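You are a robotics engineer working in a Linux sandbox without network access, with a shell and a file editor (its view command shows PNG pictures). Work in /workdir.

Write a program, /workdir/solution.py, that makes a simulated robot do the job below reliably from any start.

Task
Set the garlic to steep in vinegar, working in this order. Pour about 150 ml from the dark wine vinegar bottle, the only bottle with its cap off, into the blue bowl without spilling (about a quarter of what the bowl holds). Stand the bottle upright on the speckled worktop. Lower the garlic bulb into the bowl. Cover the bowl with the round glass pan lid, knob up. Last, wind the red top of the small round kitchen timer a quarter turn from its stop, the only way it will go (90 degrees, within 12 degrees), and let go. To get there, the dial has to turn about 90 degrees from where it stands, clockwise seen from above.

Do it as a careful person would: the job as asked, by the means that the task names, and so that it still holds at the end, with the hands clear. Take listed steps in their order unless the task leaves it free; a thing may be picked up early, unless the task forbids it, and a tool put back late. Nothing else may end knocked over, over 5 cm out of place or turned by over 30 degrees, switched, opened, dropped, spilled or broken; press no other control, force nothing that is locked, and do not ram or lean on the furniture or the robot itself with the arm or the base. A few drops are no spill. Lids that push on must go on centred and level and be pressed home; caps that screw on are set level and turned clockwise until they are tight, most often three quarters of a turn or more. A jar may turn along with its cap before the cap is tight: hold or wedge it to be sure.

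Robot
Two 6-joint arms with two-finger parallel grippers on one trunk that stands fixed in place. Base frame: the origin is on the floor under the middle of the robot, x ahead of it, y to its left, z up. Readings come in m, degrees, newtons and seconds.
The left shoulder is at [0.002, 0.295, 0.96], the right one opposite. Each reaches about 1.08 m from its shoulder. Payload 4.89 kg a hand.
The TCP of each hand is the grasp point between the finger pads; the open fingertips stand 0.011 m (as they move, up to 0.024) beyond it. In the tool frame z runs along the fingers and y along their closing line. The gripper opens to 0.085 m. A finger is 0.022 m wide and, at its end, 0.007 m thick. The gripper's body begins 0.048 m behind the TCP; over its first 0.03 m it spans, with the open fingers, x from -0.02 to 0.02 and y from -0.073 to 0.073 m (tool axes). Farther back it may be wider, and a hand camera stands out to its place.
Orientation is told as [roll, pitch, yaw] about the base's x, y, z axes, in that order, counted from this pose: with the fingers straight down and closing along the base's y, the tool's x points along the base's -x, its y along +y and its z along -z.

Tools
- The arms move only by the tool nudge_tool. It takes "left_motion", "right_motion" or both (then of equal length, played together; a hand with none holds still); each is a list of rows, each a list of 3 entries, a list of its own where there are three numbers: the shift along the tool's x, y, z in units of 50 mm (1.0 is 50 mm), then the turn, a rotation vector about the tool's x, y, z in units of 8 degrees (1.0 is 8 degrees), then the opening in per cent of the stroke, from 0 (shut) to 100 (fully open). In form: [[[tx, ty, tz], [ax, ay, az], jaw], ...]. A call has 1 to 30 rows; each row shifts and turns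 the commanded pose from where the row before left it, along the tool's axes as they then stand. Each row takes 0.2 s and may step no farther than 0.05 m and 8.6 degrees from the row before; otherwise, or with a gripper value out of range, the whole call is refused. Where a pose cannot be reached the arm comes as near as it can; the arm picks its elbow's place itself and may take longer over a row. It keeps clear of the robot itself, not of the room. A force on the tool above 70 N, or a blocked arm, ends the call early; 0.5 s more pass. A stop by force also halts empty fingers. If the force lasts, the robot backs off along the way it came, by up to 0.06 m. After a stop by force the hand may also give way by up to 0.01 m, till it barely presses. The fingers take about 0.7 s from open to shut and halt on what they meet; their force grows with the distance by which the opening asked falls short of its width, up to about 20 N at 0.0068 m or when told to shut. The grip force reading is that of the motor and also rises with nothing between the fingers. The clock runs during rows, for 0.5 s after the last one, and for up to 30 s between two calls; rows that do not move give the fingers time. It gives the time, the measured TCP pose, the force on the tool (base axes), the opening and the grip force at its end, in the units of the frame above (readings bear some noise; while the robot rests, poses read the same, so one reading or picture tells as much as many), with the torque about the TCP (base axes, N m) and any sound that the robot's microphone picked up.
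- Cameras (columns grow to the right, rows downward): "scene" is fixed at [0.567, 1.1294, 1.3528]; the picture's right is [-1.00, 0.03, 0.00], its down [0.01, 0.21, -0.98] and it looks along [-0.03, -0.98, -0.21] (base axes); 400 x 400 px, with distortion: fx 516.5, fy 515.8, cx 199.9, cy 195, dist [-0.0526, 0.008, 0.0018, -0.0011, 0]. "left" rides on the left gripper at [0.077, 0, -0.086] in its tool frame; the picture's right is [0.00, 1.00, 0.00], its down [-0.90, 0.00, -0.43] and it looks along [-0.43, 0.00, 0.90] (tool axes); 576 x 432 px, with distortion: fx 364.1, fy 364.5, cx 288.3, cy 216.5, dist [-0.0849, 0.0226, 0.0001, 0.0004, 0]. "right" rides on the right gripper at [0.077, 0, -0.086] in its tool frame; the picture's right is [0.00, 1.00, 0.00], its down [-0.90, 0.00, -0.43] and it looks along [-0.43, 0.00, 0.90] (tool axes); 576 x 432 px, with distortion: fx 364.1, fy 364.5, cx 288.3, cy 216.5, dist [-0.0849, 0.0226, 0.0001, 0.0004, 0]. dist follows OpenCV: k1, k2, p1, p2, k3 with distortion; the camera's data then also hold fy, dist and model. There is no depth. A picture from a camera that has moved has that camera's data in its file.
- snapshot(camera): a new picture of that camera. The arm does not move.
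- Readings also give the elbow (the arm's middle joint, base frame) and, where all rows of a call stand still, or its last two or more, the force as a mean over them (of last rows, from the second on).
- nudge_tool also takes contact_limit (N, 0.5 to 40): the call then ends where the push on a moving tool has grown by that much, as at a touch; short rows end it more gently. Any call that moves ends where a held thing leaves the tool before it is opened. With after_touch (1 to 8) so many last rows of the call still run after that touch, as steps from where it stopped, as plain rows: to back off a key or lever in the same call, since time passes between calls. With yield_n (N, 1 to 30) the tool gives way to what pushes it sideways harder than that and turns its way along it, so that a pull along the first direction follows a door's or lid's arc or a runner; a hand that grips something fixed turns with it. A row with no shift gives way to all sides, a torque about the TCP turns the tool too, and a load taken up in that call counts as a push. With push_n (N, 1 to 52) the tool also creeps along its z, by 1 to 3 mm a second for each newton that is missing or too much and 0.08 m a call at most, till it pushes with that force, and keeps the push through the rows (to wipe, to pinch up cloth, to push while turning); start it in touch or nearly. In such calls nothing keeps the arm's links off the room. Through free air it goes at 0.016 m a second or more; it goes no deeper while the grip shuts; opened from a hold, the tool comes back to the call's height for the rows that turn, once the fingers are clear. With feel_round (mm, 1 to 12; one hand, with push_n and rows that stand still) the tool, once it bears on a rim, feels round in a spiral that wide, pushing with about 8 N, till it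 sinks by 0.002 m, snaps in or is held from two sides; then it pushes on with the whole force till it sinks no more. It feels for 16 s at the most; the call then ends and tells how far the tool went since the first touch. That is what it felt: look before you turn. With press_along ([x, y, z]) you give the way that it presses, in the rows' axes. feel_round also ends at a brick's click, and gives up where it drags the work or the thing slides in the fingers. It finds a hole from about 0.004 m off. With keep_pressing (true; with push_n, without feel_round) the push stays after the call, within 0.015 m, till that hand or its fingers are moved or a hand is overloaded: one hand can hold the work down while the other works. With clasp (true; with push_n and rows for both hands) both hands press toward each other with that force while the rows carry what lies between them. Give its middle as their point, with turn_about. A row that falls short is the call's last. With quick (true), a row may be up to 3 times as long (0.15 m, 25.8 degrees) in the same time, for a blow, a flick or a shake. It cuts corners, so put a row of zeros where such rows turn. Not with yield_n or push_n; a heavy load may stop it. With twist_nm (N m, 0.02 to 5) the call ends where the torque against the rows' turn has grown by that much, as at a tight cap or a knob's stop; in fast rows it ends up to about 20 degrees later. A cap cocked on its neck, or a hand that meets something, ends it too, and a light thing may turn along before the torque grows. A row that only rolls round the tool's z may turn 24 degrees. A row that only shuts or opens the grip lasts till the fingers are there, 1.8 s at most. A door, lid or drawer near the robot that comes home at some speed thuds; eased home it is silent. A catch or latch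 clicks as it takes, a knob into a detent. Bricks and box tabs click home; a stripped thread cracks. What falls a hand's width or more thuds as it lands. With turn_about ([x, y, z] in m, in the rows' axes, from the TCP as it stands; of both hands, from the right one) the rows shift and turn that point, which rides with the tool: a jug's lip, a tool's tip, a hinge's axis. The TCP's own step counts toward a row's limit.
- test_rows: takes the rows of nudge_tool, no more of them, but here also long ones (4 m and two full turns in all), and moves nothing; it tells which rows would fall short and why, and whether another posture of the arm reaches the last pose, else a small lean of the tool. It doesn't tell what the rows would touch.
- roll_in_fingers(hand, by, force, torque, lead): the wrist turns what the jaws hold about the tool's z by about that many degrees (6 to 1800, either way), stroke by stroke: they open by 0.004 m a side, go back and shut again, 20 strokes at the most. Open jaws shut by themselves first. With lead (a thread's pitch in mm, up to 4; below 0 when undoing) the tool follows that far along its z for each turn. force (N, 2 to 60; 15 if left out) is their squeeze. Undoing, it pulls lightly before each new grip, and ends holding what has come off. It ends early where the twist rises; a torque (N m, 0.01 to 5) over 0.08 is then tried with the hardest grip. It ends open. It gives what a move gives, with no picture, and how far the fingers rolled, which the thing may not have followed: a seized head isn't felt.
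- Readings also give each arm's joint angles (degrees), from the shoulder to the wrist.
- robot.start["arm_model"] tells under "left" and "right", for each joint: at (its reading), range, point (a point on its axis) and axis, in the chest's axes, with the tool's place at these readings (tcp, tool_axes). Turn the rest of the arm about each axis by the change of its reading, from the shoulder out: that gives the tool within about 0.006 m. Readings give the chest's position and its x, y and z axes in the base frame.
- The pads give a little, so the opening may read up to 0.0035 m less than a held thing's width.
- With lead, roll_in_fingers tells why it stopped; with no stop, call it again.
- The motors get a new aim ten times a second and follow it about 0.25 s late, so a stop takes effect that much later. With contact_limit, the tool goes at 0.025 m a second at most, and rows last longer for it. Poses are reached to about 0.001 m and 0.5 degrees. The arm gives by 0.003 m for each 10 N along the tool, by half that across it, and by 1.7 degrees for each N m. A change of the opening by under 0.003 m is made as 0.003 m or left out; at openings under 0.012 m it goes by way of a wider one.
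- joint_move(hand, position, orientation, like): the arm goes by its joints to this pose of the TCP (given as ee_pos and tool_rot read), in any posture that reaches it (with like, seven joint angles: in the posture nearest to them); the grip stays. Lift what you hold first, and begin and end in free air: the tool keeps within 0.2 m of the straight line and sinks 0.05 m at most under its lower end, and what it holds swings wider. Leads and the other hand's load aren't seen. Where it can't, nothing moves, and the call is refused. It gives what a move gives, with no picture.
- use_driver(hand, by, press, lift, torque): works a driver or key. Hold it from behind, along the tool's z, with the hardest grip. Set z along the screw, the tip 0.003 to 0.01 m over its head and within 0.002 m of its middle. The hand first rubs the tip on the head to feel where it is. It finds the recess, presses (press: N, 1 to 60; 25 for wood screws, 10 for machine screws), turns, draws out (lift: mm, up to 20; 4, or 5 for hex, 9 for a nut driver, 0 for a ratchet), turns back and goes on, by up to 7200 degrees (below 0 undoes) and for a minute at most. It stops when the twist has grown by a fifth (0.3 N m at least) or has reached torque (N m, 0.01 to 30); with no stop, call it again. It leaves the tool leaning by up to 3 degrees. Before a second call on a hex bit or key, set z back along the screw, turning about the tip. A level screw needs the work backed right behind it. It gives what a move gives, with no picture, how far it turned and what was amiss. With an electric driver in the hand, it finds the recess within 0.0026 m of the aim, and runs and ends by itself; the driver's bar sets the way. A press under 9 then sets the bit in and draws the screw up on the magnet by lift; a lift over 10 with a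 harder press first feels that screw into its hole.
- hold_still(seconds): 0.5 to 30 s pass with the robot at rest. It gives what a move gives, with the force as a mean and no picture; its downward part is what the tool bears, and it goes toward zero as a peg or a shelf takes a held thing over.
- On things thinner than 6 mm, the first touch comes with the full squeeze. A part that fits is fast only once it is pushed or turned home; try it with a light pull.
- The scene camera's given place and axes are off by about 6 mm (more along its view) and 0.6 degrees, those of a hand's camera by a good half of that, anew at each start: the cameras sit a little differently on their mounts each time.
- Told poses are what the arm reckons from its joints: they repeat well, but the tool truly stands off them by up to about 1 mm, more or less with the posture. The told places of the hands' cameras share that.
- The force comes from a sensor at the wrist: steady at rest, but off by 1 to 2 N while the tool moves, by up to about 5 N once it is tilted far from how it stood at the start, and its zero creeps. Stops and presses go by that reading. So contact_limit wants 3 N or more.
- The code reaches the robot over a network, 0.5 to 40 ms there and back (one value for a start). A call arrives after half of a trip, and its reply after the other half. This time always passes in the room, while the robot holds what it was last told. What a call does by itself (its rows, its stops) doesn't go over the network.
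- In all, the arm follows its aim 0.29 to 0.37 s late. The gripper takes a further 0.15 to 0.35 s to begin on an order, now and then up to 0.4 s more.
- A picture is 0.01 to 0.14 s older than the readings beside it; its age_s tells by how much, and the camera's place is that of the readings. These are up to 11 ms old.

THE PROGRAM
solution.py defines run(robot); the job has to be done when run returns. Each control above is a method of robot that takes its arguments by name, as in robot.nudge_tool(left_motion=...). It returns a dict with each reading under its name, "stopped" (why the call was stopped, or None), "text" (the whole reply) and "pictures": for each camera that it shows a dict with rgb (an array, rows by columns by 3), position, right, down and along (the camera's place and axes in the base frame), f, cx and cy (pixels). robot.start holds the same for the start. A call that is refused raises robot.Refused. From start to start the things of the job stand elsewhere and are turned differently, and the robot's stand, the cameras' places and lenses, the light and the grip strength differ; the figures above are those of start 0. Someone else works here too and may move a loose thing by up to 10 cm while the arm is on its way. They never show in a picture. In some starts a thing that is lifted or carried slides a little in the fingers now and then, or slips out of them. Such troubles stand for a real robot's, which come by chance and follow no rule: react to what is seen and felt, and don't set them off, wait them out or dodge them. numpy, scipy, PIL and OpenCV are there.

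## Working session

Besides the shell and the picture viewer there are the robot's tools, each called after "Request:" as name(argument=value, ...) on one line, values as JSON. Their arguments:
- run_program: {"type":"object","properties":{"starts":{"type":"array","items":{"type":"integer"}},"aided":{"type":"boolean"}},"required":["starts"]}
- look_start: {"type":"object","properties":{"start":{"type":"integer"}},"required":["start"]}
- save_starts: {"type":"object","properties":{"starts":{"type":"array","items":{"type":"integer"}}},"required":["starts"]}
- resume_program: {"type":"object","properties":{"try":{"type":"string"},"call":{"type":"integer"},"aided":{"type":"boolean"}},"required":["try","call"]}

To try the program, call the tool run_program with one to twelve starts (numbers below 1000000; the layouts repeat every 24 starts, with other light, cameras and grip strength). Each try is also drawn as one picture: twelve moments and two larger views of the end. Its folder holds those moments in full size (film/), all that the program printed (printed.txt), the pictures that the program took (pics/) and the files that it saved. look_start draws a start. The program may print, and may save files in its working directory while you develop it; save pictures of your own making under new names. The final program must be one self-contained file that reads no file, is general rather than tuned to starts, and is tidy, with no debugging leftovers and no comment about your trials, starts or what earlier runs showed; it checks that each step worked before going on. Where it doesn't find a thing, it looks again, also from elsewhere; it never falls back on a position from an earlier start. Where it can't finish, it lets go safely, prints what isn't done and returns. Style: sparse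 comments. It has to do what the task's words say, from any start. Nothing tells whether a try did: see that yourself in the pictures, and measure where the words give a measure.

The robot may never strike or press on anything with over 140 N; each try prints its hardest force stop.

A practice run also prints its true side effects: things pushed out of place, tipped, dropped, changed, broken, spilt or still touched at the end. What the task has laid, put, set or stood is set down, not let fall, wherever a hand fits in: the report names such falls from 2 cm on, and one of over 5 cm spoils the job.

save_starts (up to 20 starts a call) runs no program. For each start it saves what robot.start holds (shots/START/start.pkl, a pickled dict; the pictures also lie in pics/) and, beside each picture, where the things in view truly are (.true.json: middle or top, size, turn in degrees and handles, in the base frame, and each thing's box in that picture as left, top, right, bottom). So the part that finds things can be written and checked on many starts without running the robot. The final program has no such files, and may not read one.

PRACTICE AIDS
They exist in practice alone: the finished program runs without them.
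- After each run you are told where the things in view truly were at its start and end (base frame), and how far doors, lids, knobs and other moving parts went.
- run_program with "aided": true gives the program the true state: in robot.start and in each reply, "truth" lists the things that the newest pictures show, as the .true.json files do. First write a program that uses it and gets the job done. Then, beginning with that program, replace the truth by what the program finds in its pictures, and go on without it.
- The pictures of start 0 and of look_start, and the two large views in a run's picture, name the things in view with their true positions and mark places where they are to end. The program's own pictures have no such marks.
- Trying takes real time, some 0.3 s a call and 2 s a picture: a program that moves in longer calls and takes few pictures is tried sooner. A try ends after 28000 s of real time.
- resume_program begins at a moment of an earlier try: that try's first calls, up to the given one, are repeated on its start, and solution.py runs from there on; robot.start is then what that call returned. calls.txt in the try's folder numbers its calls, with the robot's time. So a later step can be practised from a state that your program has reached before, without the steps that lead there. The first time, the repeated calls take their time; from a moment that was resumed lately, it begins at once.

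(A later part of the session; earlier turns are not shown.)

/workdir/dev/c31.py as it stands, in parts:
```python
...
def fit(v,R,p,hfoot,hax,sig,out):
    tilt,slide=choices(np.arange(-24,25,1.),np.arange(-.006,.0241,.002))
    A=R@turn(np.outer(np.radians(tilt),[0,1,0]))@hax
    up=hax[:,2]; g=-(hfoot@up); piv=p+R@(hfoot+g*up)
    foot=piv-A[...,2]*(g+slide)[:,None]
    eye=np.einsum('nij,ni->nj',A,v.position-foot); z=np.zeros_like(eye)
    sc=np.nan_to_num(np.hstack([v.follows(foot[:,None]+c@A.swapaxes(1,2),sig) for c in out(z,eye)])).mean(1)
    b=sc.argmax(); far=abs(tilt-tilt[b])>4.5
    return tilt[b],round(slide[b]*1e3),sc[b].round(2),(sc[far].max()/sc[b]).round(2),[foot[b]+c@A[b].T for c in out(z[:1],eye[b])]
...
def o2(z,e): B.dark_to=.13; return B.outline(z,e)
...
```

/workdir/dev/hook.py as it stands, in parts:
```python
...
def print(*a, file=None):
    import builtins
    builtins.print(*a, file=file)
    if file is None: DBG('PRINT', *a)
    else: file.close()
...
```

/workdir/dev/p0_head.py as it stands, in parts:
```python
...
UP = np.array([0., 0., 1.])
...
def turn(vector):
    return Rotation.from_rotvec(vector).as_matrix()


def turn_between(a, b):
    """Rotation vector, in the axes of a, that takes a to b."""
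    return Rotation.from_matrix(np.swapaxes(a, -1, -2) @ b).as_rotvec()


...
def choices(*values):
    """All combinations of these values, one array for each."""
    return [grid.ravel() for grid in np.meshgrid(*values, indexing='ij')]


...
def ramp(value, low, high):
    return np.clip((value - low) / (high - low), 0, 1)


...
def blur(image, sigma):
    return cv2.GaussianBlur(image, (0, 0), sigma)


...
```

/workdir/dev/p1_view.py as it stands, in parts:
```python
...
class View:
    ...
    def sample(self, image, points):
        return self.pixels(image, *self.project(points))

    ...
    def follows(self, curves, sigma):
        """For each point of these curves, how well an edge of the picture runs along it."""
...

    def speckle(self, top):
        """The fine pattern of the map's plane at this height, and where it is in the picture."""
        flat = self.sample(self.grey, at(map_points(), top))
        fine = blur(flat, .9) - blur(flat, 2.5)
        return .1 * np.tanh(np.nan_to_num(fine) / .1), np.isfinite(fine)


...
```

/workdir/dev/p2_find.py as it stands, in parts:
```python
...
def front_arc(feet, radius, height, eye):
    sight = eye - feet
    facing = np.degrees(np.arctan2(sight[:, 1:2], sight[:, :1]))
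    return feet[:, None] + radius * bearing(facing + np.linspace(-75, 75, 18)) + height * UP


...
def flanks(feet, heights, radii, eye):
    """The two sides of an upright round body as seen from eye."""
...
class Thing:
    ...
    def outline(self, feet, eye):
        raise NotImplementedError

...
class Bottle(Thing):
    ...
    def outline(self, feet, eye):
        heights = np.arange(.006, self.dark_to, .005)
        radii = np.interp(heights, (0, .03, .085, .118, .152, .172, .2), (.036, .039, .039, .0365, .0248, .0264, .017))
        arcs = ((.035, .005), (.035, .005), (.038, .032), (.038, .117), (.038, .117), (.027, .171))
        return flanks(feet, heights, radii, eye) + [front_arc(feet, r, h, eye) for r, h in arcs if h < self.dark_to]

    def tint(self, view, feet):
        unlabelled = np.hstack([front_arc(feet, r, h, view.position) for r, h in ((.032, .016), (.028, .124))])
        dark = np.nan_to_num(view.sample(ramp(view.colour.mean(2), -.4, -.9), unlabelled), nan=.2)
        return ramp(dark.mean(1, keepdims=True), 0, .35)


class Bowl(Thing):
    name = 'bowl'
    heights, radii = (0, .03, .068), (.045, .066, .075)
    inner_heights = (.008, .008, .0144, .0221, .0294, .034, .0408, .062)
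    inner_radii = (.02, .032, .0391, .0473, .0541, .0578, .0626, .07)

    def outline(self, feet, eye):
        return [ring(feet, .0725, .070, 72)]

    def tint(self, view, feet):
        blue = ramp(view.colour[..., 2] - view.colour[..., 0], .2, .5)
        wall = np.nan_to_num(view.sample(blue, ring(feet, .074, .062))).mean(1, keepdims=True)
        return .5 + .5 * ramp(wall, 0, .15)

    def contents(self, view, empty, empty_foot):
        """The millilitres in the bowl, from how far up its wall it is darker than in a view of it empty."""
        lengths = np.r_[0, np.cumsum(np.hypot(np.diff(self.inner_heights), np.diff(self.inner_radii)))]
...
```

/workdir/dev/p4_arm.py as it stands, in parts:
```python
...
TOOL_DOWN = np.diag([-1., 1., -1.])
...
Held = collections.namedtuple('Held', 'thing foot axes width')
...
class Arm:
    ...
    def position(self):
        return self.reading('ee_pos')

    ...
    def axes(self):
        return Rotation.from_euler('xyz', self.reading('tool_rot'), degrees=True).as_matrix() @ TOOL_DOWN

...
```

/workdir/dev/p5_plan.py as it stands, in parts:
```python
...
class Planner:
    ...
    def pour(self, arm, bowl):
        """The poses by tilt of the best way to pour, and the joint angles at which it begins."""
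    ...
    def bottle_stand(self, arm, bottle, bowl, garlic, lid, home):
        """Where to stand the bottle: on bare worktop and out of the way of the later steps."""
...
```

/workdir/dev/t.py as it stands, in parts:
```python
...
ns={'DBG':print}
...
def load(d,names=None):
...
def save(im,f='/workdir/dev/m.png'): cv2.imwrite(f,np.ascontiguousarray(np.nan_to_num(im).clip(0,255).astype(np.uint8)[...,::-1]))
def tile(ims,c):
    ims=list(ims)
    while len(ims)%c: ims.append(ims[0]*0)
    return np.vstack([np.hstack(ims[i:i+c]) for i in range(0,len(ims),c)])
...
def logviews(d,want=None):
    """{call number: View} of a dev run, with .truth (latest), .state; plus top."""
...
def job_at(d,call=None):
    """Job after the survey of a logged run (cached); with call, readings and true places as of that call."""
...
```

View /workdir/dev/m.png

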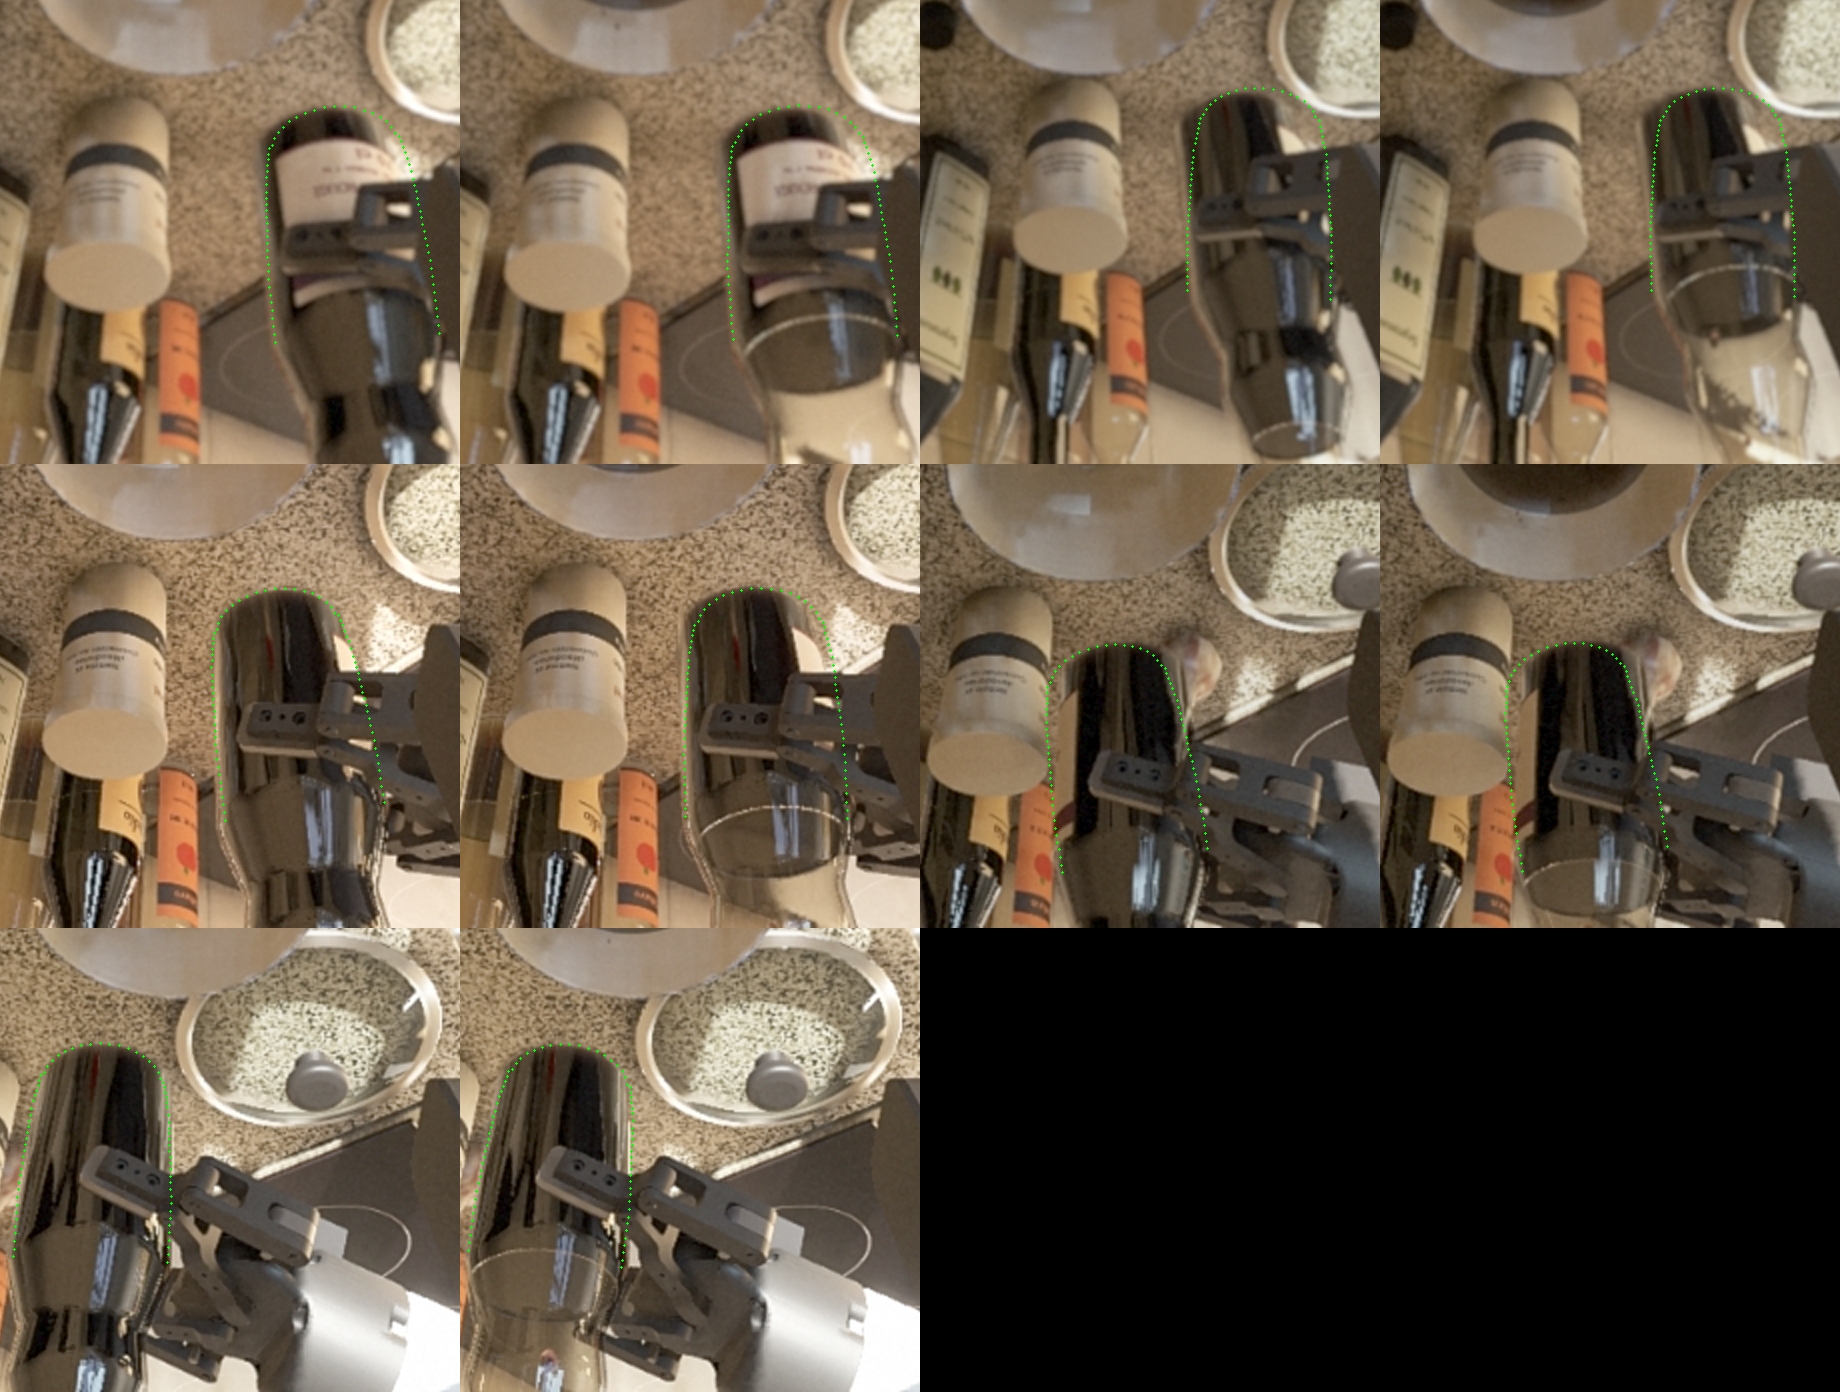

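```bash
cd /workdir/dev; cat > c32.py <<'E'
from c31 import *
def bg(a):
    V,top=logviews(glob.glob('/workdir/runs/012_*'+a.strip('_'))[0]); k=[k for k,v in V.items() if v.hand=='right' and v.state['left_finger_force']<5 and k>28 and abs(v.state['right_tool_rot'][1])+abs(v.state['right_tool_rot'][0])<14 and abs(v.position[2]-1.3)<.1]
    ks=[k for k,v in V.items() if v.hand=='right' and .07<v.state['left_opening']<.081 and v.state['left_finger_force']>5][0]
    return V[max(x for x in V if x<ks and V[x].hand=='right')],top
ims=[]
for a,k,v,foot,A,R,p,t in D:
    if t<5:
        b,top=bg(a); print(a,k,1e3*(b.position-v.position),np.degrees(turn_between(b.axes,v.axes)))
        fa,fb=[x.grey-blur(x.grey,3) for x in (v,b)]; fa,fb=blur(fa,.7),blur(fb,.7)
        ncc=2*blur(fa*fb,2)/(blur(fa*fa+fb*fb,2)+1e-4)
        dd=v.colour-b.colour; dd=abs(dd-np.median(dd,axis=(0,1))).max(2)
        c=lambda x:cv2.resize(np.dstack([x]*3) if x.ndim==2 else x,None,fx=1.3,fy=1.3)[260:,240:600]
        ims+= [c(v.rgb),c(ncc*255),c(255*ramp(blur(dd,1),.25,.05))]
save(tile(ims,6))
E
python3 c32.py
```

```text
_start1 43 [ 0.9001  0.7993 -0.1007] [ 0.0217 -0.0193  0.0058]
_start1 114 [ 0.9001  0.6994 -0.1007] [ 0.0204 -0.0169  0.0008]
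start10 43 [1.6975 0.6    0.1   ] [ 0.0081 -0.0117  0.0324]
start10 116 [1.698  0.5999 0.1   ] [ 0.0084 -0.0063  0.0307]
start22 43 [1.3145 0.404  0.9063] [-0.1759  0.013  -0.392 ]
start22 112 [1.2142 0.4037 1.006 ] [-0.1641  0.0188 -0.3816]
start23 74 [1.6144 0.5876 0.8311] [-0.6899 -0.348   0.4053]
start23 139 [1.614  0.5874 0.9311] [-0.6935 -0.3524  0.3995]
_start3 43 [ 0.1989 -0.1009 -0.702 ] [-0.0074  0.0106  0.0352]
_start3 116 [ 0.1988 -0.0013 -0.702 ] [-0.0064  0.0091  0.0395]
```

View /workdir/dev/m.png

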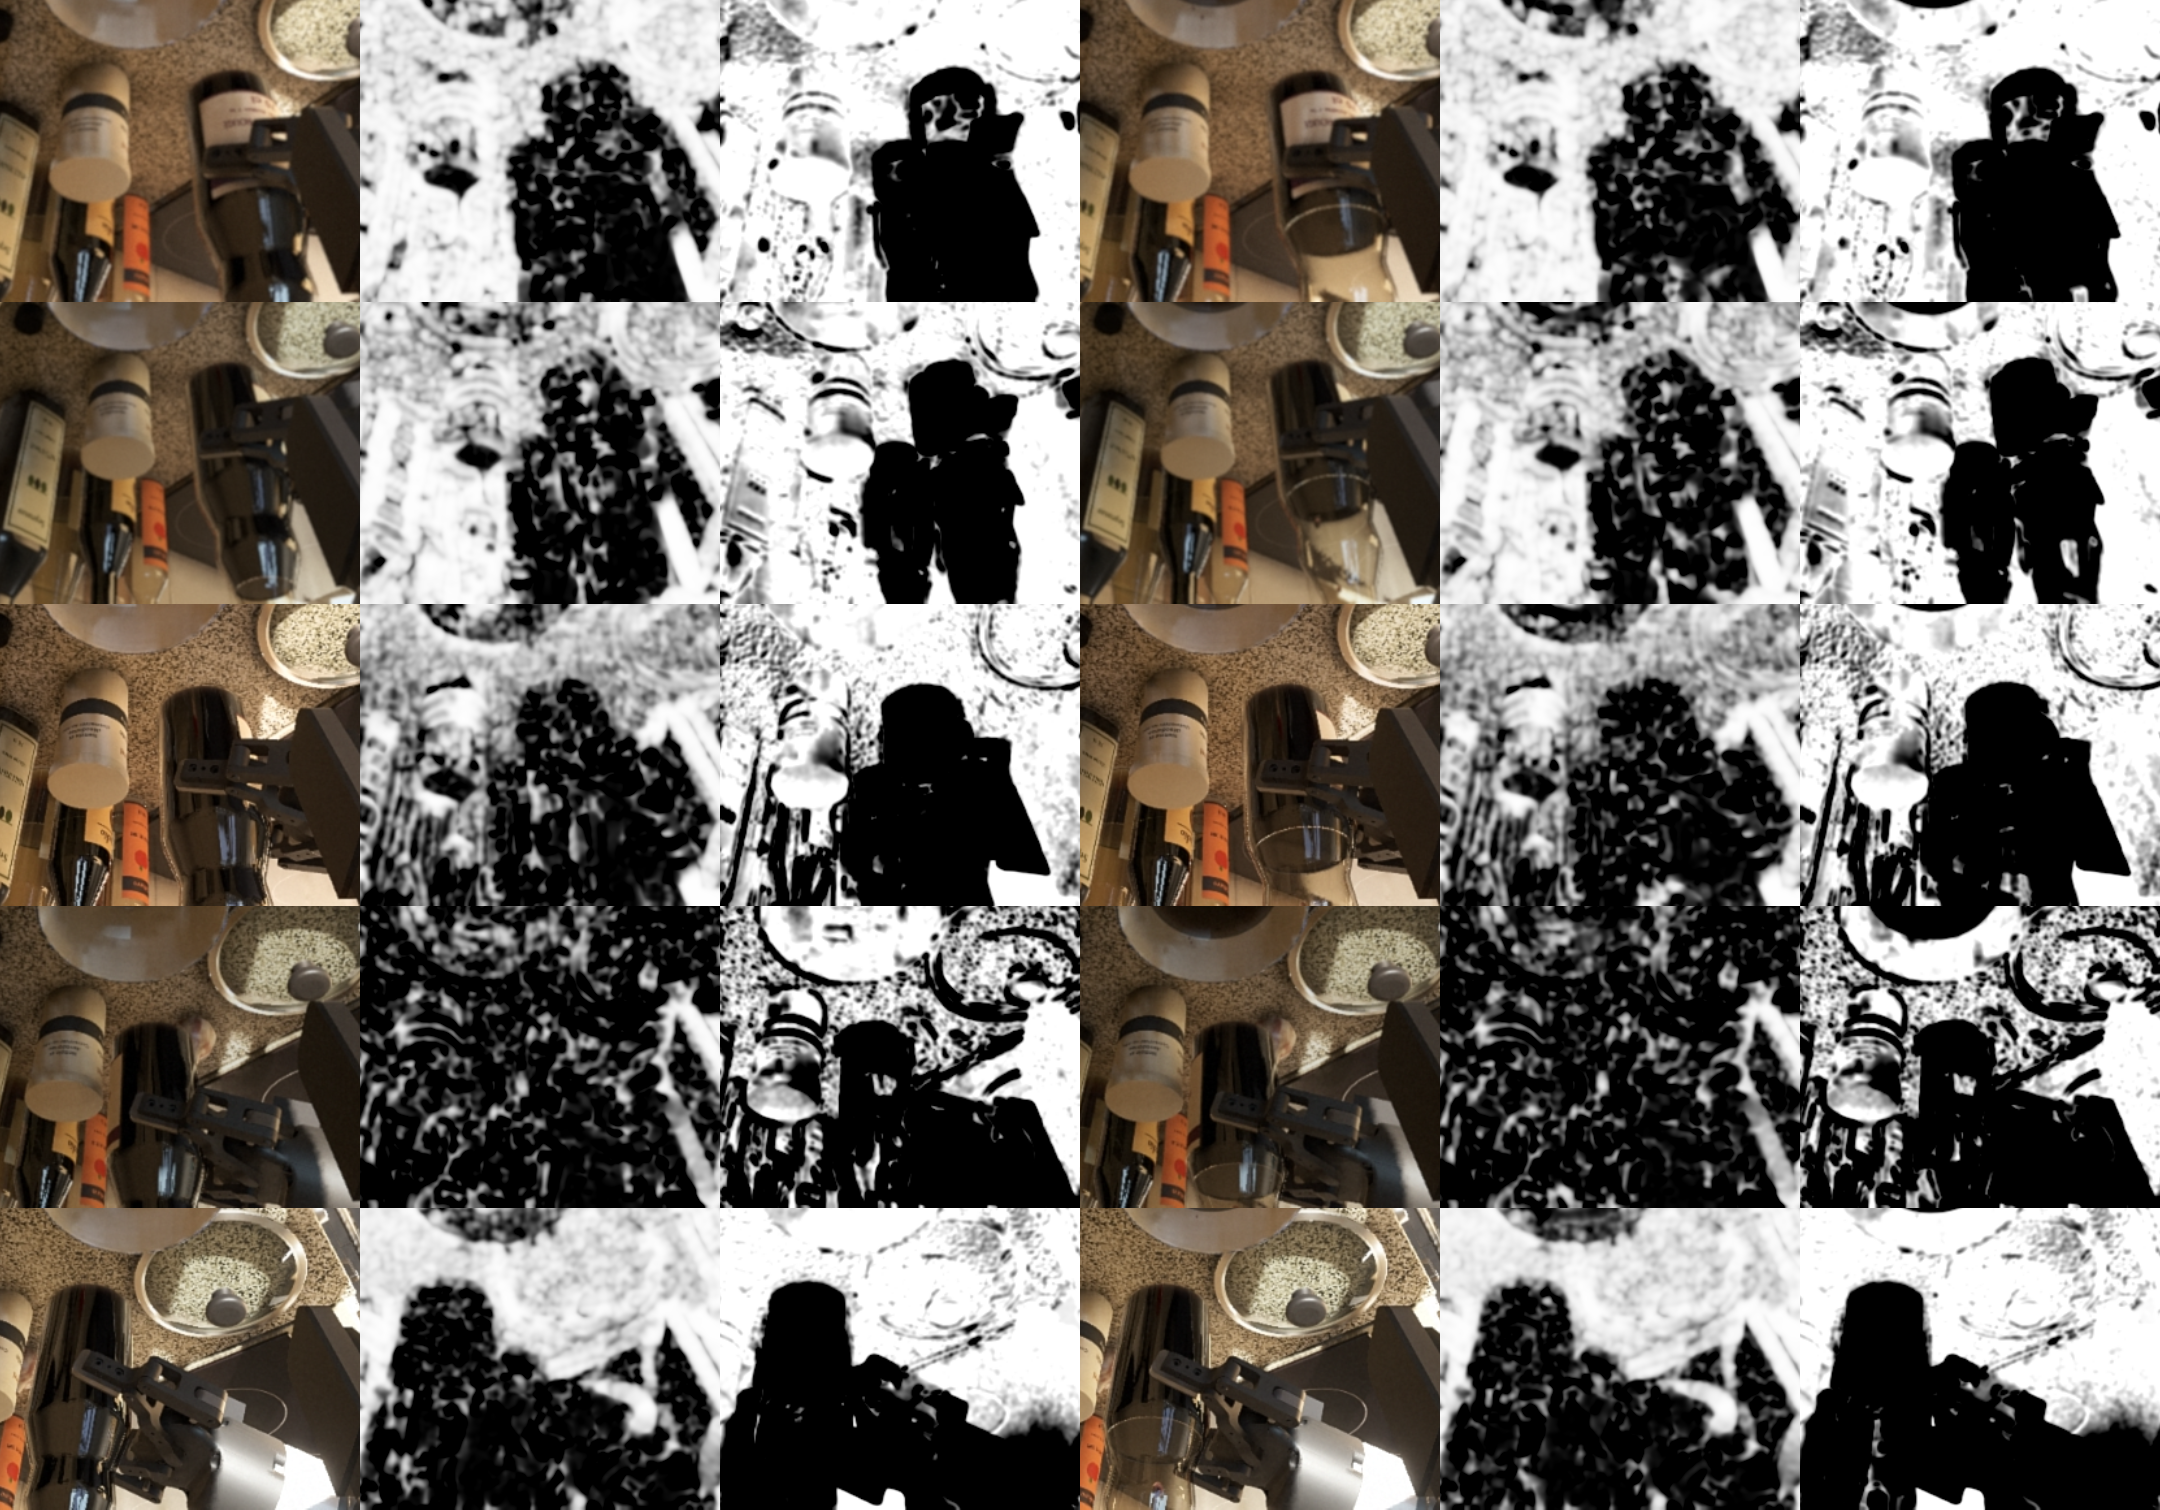

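```bash
cd /workdir/dev; cat > c33.py <<'E'
from c31 import *
def grain(v):
    fine=.1*np.tanh((blur(v.grey,.7)-blur(v.grey,2))/.1)
    gx,gy=np.gradient(fine); xx,yy,xy=(blur(p,1.6) for p in (gx*gx,gy*gy,gx*gy))
    g=np.sqrt(np.maximum(xx+yy-np.hypot(xx-yy,2*xy),0))
    return g
def fit2(v,R,p,hfoot,hax,G):
    tilt,slide=choices(np.arange(-24,25,1.),np.arange(-.006,.0241,.002))
    A=R@turn(np.outer(np.radians(tilt),[0,1,0]))@hax
    up=hax[:,2]; g=-(hfoot@up); piv=p+R@(hfoot+g*up)
    foot=piv-A[...,2]*(g+slide)[:,None]
    eye=np.einsum('nij,ni->nj',A,v.position-foot); z=np.zeros_like(eye)
    W=lambda c:foot[:,None]+c@A.swapaxes(1,2)
    e=np.nan_to_num(np.hstack([v.follows(W(c),1.2) for c in o2(z,eye)])).mean(1)
    h=np.arange(.006,.075,.004)
    def band(d): return W(np.hstack(flanks(z,h,np.full(len(h),.039+d),eye)+[front_arc(z,.037+d,.004,eye)]))
    tx=np.nan_to_num(sum(v.sample(G,band(d))-v.sample(G,band(-d)) for d in (.003,.006))).mean(1)/2
    out=[]
    for sc in (e,tx,e+tx,e*np.maximum(tx,0)):
        b=sc.argmax(); far=abs(tilt-tilt[b])>4.5
        out.append(tuple(map(float,(tilt[b],round(slide[b]*1e3),sc[b].round(2),(sc[far].max()/sc[b]).round(2)))))
    return out
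ims=[]
for a,k,v,foot,A,R,p,t in D:
    if t<5:
        g=grain(v); ref=np.percentile(g[200:330,200:400],60); G=ramp(g/ref,.3,.9)
        print(a,k,round(float(ref),4),fit2(v,R,p,R.T@(foot-p),R.T@A,G))
        c=lambda x:cv2.resize(np.dstack([x]*3) if x.ndim==2 else x,None,fx=1.3,fy=1.3)[260:,240:600]
        ims+= [c(v.rgb),c(G*255)]
save(tile(ims,4))
E
python3 c33.py
```

```text
_start1 43 0.0202 [(1.0, 2.0, 0.68, 0.84), (0.0, 6.0, 0.27000001072883606, 0.49000000953674316), (0.0, 2.0, 0.92, 0.73), (0.0, 2.0, 0.17, 0.42)]
_start1 114 0.0202 [(1.0, 2.0, 0.67, 0.85), (-1.0, 6.0, 0.27000001072883606, 0.5099999904632568), (0.0, 2.0, 0.9, 0.81), (-1.0, 2.0, 0.16, 0.39)]
start10 43 0.0202 [(-1.0, -2.0, 0.44, 0.91), (0.0, 0.0, 0.20999999344348907, 0.6800000071525574), (-1.0, -2.0, 0.64, 0.79), (0.0, -2.0, 0.09, 0.65)]
start10 116 0.02 [(-4.0, 0.0, 0.44, 0.97), (0.0, -6.0, 0.23000000417232513, 0.5400000214576721), (0.0, 2.0, 0.61, 0.89), (0.0, 2.0, 0.08, 0.66)]
start22 43 0.0341 [(0.0, -2.0, 0.5, 0.98), (0.0, -6.0, 0.4699999988079071, 0.46000000834465027), (0.0, -2.0, 0.96, 0.59), (0.0, -2.0, 0.23, 0.26)]
start22 112 0.0339 [(-1.0, -2.0, 0.53, 0.78), (0.0, -6.0, 0.5799999833106995, 0.4699999988079071), (-1.0, -2.0, 1.07, 0.58), (-1.0, -2.0, 0.28, 0.34)]
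start23 74 0.0292 [(7.0, -2.0, 0.48, 0.99), (0.0, -4.0, 0.4000000059604645, 0.6399999856948853), (0.0, -2.0, 0.86, 0.64), (0.0, -2.0, 0.19, 0.4)]
start23 139 0.029 [(-1.0, 0.0, 0.49, 0.96), (-1.0, -6.0, 0.38999998569488525, 0.550000011920929), (-1.0, 0.0, 0.86, 0.61), (-1.0, 0.0, 0.18, 0.29)]
_start3 43 0.0363 [(2.0, -2.0, 0.55, 0.79), (1.0, -6.0, 0.4699999988079071, 0.5299999713897705), (1.0, -2.0, 0.99, 0.65), (1.0, -2.0, 0.24, 0.4)]
_start3 116 0.0364 [(1.0, -2.0, 0.51, 0.99), (0.0, -6.0, 0.49000000953674316, 0.46000000834465027), (1.0, -4.0, 0.95, 0.72), (1.0, -4.0, 0.22, 0.5)]
```

View /workdir/dev/m.png

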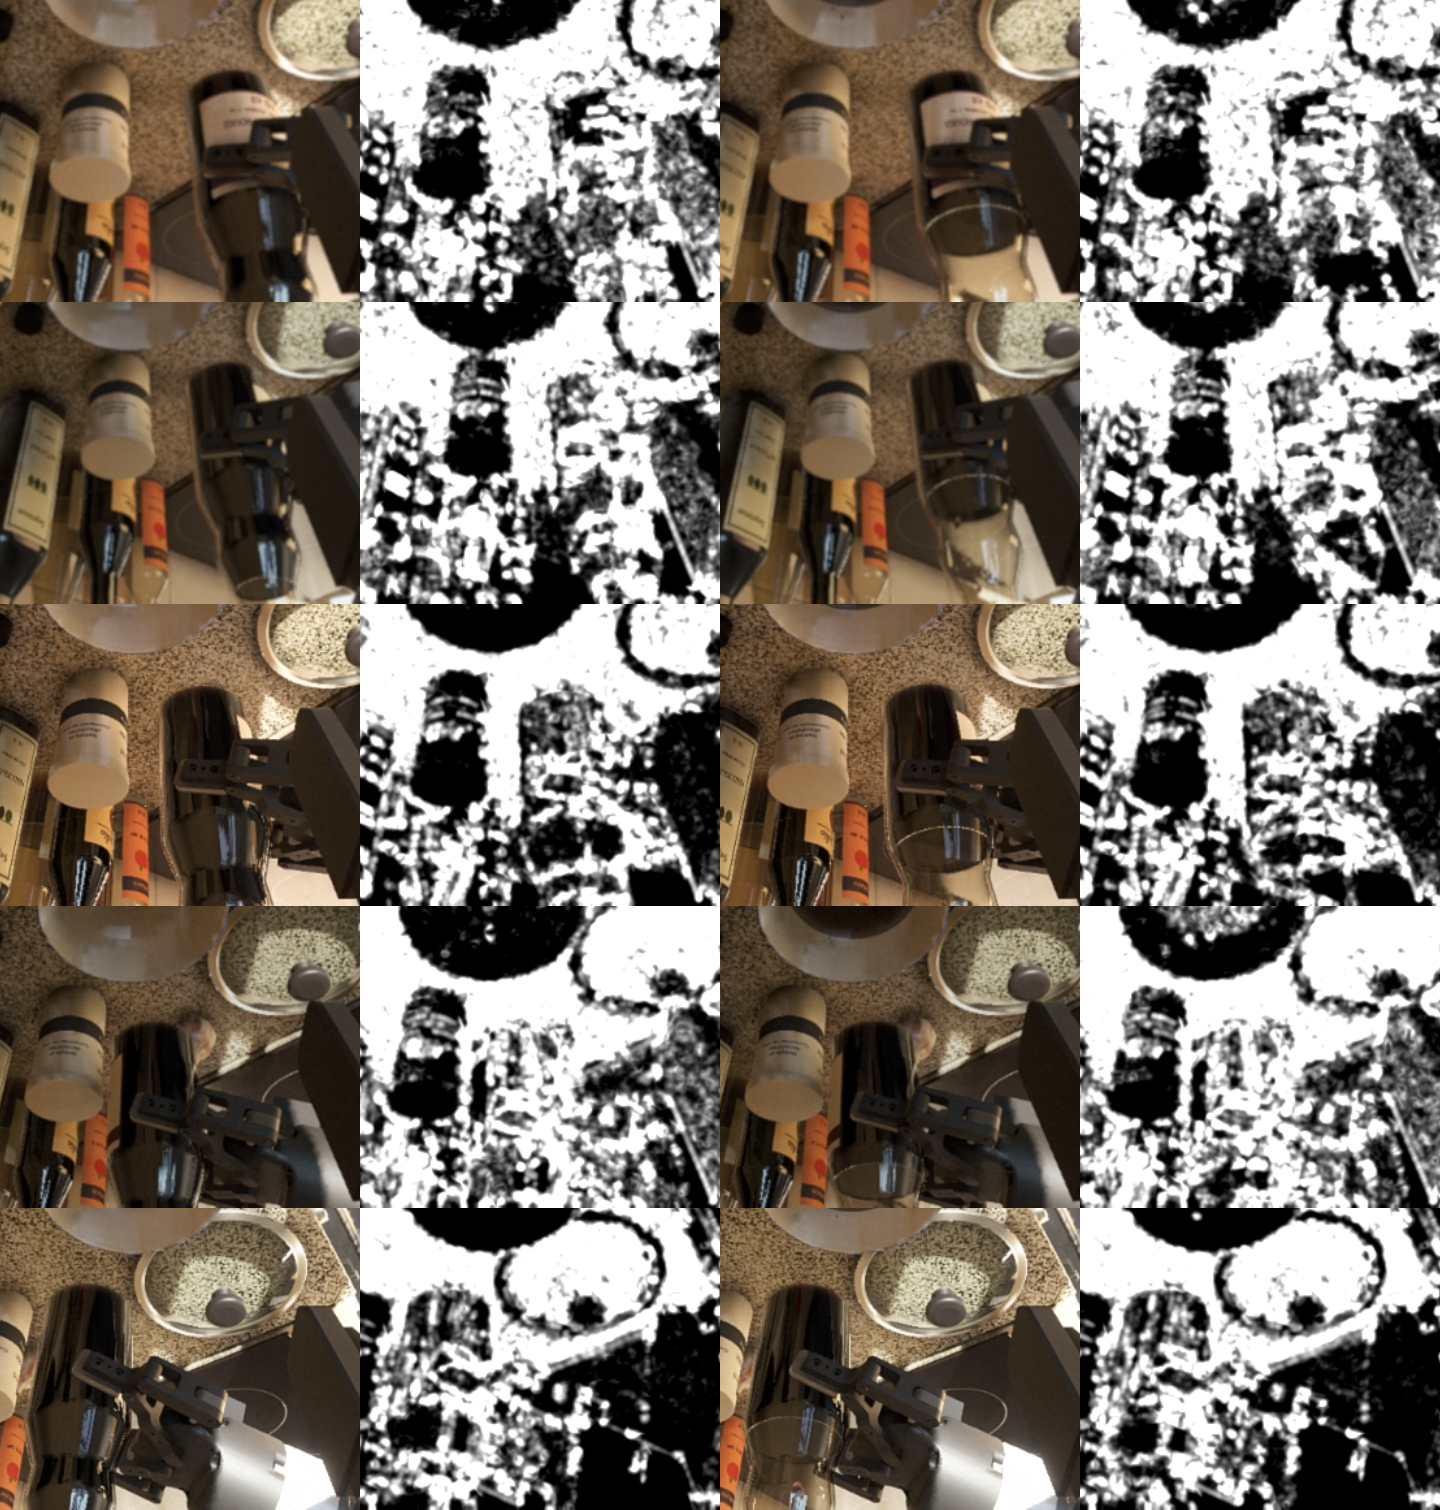

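```bash
cd /workdir/dev; cat > c34.py <<'E'
from t import *
for d in sys.argv[1:]:
    start,log=pickle.load(open(f'/workdir/runs/{d}/log.pk','rb'))
    g=[i for i,(n,k,o) in enumerate(log,1) if n!='snapshot' and .07<o['left_opening']<.081 and o['left_finger_force']>5]
    j=job_at(d,g[0]); a=j.left; home=j.bottle.foot
    h0=Held(j.bottle,a.axes.T@(j.bottle.foot-a.position),a.axes.T,.077); print(d)
    for n,k,o in log[:g[3]]:
        if n!='snapshot': a.readings.update(o)
    for lean in (-20,-12,12,20):
        T=turn(np.radians([0,lean,0])); a.held=h0._replace(foot=T@h0.foot,axes=T@h0.axes)
        dip=np.degrees(np.arcsin(-a.held.axes.T[2,2])); out=[]
        ns['DBG']=lambda *a,**k:out.append(a)
        try: j.plan.pour(a,j.bowl)
        except Setback as e: out.append(str(e))
        try: r=j.plan.bottle_stand(a,j.bottle,j.bowl,j.garlic,j.lid,home); out.append(r.gap)
        except Setback as e: out.append(str(e))
        print('  dip',dip.round(),out[0][1:6],out[0][6][0],out[-1])
E
python3 c34.py 012_start22 012_start3 012_start10 010_start12 011_start19 011_start20 2>&1 | sed 's/np.float64//g'
```

```text
012_start22
  dip -0.0 ((-25.0), (-0.01), (0.0), 'gap', (0.0198)) [ 27.  12. 101.  24. -92.   0.] 0.019577310555684194
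  dip 8.0 ((-25.0), (-0.01), (0.0), 'gap', (0.0198)) [ 27.  13.  96.  10. -92.   0.] 0.019576336130336124
  dip 32.0 ((-25.0), (-0.01), (0.0), 'gap', (0.0196)) [ 27.  20.  73. -28. -92.   1.] 0.01957303931866341
  dip 40.0 ((-30.0), (0.0), (0.0), 'gap', (0.0222)) [ 25.  26.  61. -43. -86.  -3.] 0.019572036958176196
012_start3
  dip -0.0 ((-50.0), (-0.01), (0.0), 'gap', (0.0147)) [ 20.  13. 100.  24. -60.   1.] 0.016017332902553676
  dip 8.0 ((-50.0), (-0.01), (0.0), 'gap', (0.0147)) [ 20.  14.  94.   9. -61.  -4.] 0.019991260048084696
  dip 32.0 ((-45.0), (-0.02), (0.0), 'gap', (0.012)) [ 24.  19.  76. -28. -72. -11.] 0.019668910652399063
  dip 40.0 ((-45.0), (-0.01), (0.0), 'gap', (0.0214)) [ 25.  24.  66. -42. -74. -13.] 0.020006069167877377
012_start10
  dip 0.0 ((-15.0), (0.0), (0.0), 'gap', (0.0176)) [  34.   24.   83.   17. -109.    0.] 0.01999996700905136
  dip 8.0 ((-15.0), (0.0), (0.0), 'gap', (0.0176)) [  34.   25.   77.    3. -108.    3.] 0.019999343758417703
  dip 32.0 ((-25.0), (0.0), (0.0), 'gap', (0.0155)) [ 29.  37.  47. -38. -93.   2.] 0.01999968213848811
  dip 40.0 ((-30.0), (0.0), (-0.012), 'gap', (0.0139)) [ 27.  43.  33. -54. -88.  -2.] 0.020001075755255986
010_start12
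  dip -0.0 ((-25.0), (-0.01), (0.0), 'gap', (0.0181)) [ 27.  12. 101.  24. -92.  -0.] 0.019999923032475313
  dip 8.0 ((-30.0), (-0.01), (0.0), 'gap', (0.022)) [ 24.  14.  94.  10. -84.  -1.] 0.019683656654237713
  dip 32.0 ((-25.0), (-0.01), (0.0), 'gap', (0.0209)) [ 27.  20.  74. -28. -91.   1.] 0.02000015082550453
  dip 40.0 ((-30.0), (-0.01), (0.0), 'gap', (0.0217)) [ 25.  26.  63. -41. -86.  -4.] 0.020000192743399575
011_start19
  dip 0.0 ((-35.0), (-0.01), (0.0), 'gap', (0.0134)) [ 27.  19.  92.  21. -82.  -0.] 0.019999887334333093
  dip 8.0 ((-35.0), (-0.01), (0.0), 'gap', (0.013)) [ 27.  20.  86.   8. -82.  -1.] 0.019999344797063428
  dip 32.0 ((-35.0), (-0.01), (0.0), 'gap', (0.0131)) [ 28.  28.  62. -32. -84.  -4.] 0.019999601650621517
  dip 40.0 ((-35.0), (-0.01), (0.0), 'gap', (0.0131)) [ 28.  34.  51. -46. -85.  -5.] 0.01999959727258947
011_start20
  dip -0.0 ((-40.0), (-0.01), (0.0), 'gap', (0.0214)) [ 21.  11. 103.  24. -71.  -0.] 0.01999999424992525
  dip 8.0 ((-40.0), (-0.01), (0.0), 'gap', (0.0225)) [ 21.  11.  97.  10. -71.  -3.] 0.02000001103017555
  dip 32.0 ((-40.0), (-0.01), (0.0), 'gap', (0.0213)) [ 22.  19.  75. -29. -75. -10.] 0.020000031148225888
  dip 40.0 ((-40.0), (-0.01), (0.0), 'gap', (0.0222)) [ 23.  24.  66. -41. -77. -11.] 0.020000046108337038
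```

```bash
cd /workdir/dev; cat > c35.py <<'E'
from t import *
for d in sys.argv[1:]:
    s,l=pickle.load(open(f'{d}/log.pk','rb')); out=[]
    for name,lo,hi in (('saucepan lid',.03,.047),('garlic bulb',.047,.06)):
      last=None
      for i,(n,k,o) in enumerate(l,1):
        if n=='snapshot': continue
        T={t['name']:t for t in o.get('truth') or []}
        if name in T and lo<o['left_opening']<hi and o['left_finger_force']>5:
                t=T[name]
                R=Rotation.from_euler('xyz',o['left_tool_rot'],degrees=True).as_matrix()@TOOL_DOWN
                c=R.T@(np.array(t['centre'])-o['left_ee_pos'])*1e3
                if last is None or np.linalg.norm(c-last)>2.5 or abs(t['tilt']-lt)>2 and name[0]=='s':
                    out.append((last is not None,f"  {name[:6]} {i} {c.round(1)} tilt {t['tilt']} ff {o['left_finger_force']} {o['left_opening']} z {o['left_ee_pos'][2]} Fz {o['left_contact_force'][2]} bowl {T.get('cereal bowl',{}).get('tilt')}")); last=c; lt=t['tilt']
    if any(a for a,b in out): print(d[-12:]); print('\n'.join(b for a,b in out))
E
python3 c35.py ../runs/009_* ../runs/01[012]_*
```

```text
/009_start15
  saucep 161 [ 3.2 -0.  30.4] tilt 0 ff 31.0 0.0408 z 1.0045 Fz 2.3 bowl 0
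  saucep 164 [ 4.2  1.1 35.3] tilt 3 ff 30.4 0.0408 z 1.1115 Fz -2.3 bowl 0
  garlic 137 [-0.4 -0.3  2.3] tilt 1 ff 30.2 0.0515 z 0.9751 Fz 2.8 bowl 0
s/009_start5
  saucep 175 [ 4.2 -0.2 31.3] tilt 0 ff 20.1 0.0409 z 1.0056 Fz 0.8 bowl 0
  saucep 176 [ 5.9 -0.1 41.9] tilt 0 ff 19.6 0.0409 z 1.0163 Fz -2.2 bowl 0
  garlic 151 [ 0.  -0.9  1.6] tilt 0 ff 20.0 0.0531 z 0.9742 Fz 1.6 bowl 0
/010_start13
  saucep 156 [ 3.4 -0.4 30.8] tilt 0 ff 24.0 0.0408 z 1.0049 Fz -0.6 bowl 0
  saucep 159 [ 5.2  1.4 37. ] tilt 3 ff 23.7 0.0403 z 1.1123 Fz -2.9 bowl 0
  garlic 133 [-0.8 -0.1  3.5] tilt 1 ff 24.2 0.0531 z 0.9762 Fz -0.4 bowl 0
s/011_start0
  saucep 173 [ 3.5  0.1 30.3] tilt 0 ff 20.1 0.0403 z 1.0045 Fz 1.6 bowl 0
  saucep 177 [ 5.4 -0.8 35.8] tilt 1 ff 19.6 0.0408 z 1.1112 Fz -2.7 bowl 0
  garlic 149 [-1.1 -0.7  2.9] tilt 1 ff 19.9 0.052 z 0.9756 Fz 3.4 bowl 0
/011_start17
  saucep 166 [ 4.7 -0.4 30.3] tilt 0 ff 19.9 0.0408 z 1.0046 Fz 0.5 bowl 0
  saucep 170 [ 6.3 -0.6 34.4] tilt 1 ff 19.8 0.0408 z 1.112 Fz -2.4 bowl 0
  garlic 142 [-0.9 -0.4  2.6] tilt 0 ff 19.7 0.0516 z 0.9753 Fz 0.4 bowl 0
/011_start19
  saucep 168 [ 3.1 -0.5 31.4] tilt 0 ff 22.9 0.0409 z 1.0055 Fz 1.3 bowl 0
  saucep 169 [ 6.7  0.  42.6] tilt 0 ff 22.4 0.0409 z 1.0171 Fz -3.7 bowl 0
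  garlic 144 [-1.8 -0.4  3.8] tilt 0 ff 22.6 0.0531 z 0.9762 Fz 2.9 bowl 0
/012_start10
  saucep 160 [ 4.3 -0.6 30.5] tilt 0 ff 40.3 0.0406 z 1.0048 Fz 2.4 bowl 0
  saucep 163 [ 5.4 -0.1 36.7] tilt 1 ff 40.4 0.0406 z 1.1131 Fz -2.8 bowl 0
  garlic 137 [-1.6 -0.5  2.9] tilt 1 ff 40.3 0.0534 z 0.9754 Fz 1.1 bowl 0
```

```bash
cd /workdir/dev; cat > ed.py <<'E'
def sub(f,a,b):
    f='/workdir/dev/'+f; s=open(f).read(); assert s.count(a)==1,(f,a,s.count(a)); open(f,'w').write(s.replace(a,b))
E
python3 - <<'E'
from ed import sub
sub('p1_view.py','''    def speckle(self, top):
''','''    def grain(self):
        """How much each pixel's surroundings look like speckle, from 0 to 1."""
        image = np.sqrt(self.rgb.mean(2, dtype=np.float32))
        gx, gy = np.gradient(.5 * np.tanh((blur(image, .7) - blur(image, 2)) / .5))
        xx, yy, xy = (blur(product, 1.6) for product in (gx * gx, gy * gy, gx * gy))
        weakest = np.sqrt(np.maximum(xx + yy - np.hypot(xx - yy, 2 * xy), 0))
        return ramp(weakest / np.percentile(weakest, 75), .3, .9)

    def speckle(self, top):
''')
sub('p2_find.py','''        return ramp(dark.mean(1, keepdims=True), 0, .35)

''','''        return ramp(dark.mean(1, keepdims=True), 0, .35)

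    def pose_likeness(self, view, feet, axes):
        """For each pose over the worktop, how well edges follow the outline and speckle ends at the foot's sides."""
        origins, eyes = np.zeros_like(feet), np.einsum('nij,ni->nj', axes, view.position - feet)
        heights, grain = np.arange(.006, .075, .004), view.grain()

        def placed(curve):
            return feet[:, None] + curve @ axes.swapaxes(1, 2)

        def grain_at(radius):
            curves = flanks(origins, heights, np.full(len(heights), radius), eyes)
            return view.sample(grain, placed(np.hstack(curves + [front_arc(origins, radius - .002, .004, eyes)])))

        edge = np.hstack([view.follows(placed(curve), 1.2) for curve in self.outline(origins, eyes)])
        contrast = grain_at(.045) + grain_at(.042) - grain_at(.036) - grain_at(.033)
        return np.nan_to_num(edge).mean(1) * np.maximum(np.nan_to_num(contrast).mean(1), 0)

''')
E
cat > c36.py <<'E'
from t import *
for d in sys.argv[1:]:
    V,top=logviews(d)
    ks=[k for k,v in V.items() if v.hand=='right' and .07<v.state['left_opening']<.081 and v.state['left_finger_force']>5]
    start,log=pickle.load(open(d+'/log.pk','rb'))
    g=[o for n,k,o in log if n!='snapshot' and .07<o['left_opening']<.081 and o['left_finger_force']>5][0]
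    Rf=lambda o:Rotation.from_euler('xyz',o['left_tool_rot'],degrees=True).as_matrix()@TOOL_DOWN
    hax=Rf(g).T; hf=hax@(np.array([t for t in g['truth'] if t['name']=='wine vinegar bottle'][0]['centre'])-.126*UP-g['left_ee_pos'])
    for k in ks:
        v=V[k]; R=Rf(v.state); A=R@hax; p=np.array(v.state['left_ee_pos'])
        if A[2,2]<.9: continue
        t=v.truth['wine vinegar bottle']; B=Bottle(); B.dark_to=.2 if k<ks[0]+8 else .13
        lean,slide=choices(np.arange(-24,25.),np.arange(-.008,.021,.002))
        T=turn(np.outer(np.radians(lean),[0,1,0])); ax=T@hax; ft=T@hf-slide[:,None]*ax[...,2]
        sc=B.pose_likeness(v,p+ft@R.T,R@ax); b=sc.argmax()
        print(d[-8:],k,'lean',lean[b],'slide',round(slide[b]*1e3),'score',sc[b].round(2),'rival',(sc[abs(lean-lean[b])>4.5].max()/sc[b]).round(2),'true tilt',t['tilt'],'slide',round(1e3*((p+R@hf)[2]+.126-t['centre'][2]),1))
E
python3 c36.py ../runs/012_*
```

```text
2_start1 43 lean 0.0 slide 2 score 0.34 rival 0.54 true tilt 0 slide -0.8
2_start1 114 lean 0.0 slide 2 score 0.4 rival 0.63 true tilt 0 slide -0.4
_start10 43 lean 0.0 slide -2 score 0.23 rival 0.62 true tilt 0 slide -0.1
_start10 116 lean -4.0 slide 2 score 0.21 rival 0.71 true tilt 1 slide 2.7
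_start22 43 lean -1.0 slide -2 score 0.5 rival 0.35 true tilt 0 slide -0.3
_start22 112 lean -2.0 slide 0 score 0.59 rival 0.46 true tilt 1 slide 0.7
_start23 74 lean 0.0 slide -2 score 0.38 rival 0.32 true tilt 0 slide -0.7
_start23 139 lean 0.0 slide 0 score 0.41 rival 0.37 true tilt 0 slide -0.1
2_start3 43 lean 1.0 slide -2 score 0.42 rival 0.47 true tilt 0 slide -0.4
2_start3 116 lean 1.0 slide -4 score 0.49 rival 0.53 true tilt 0 slide -0.3
```

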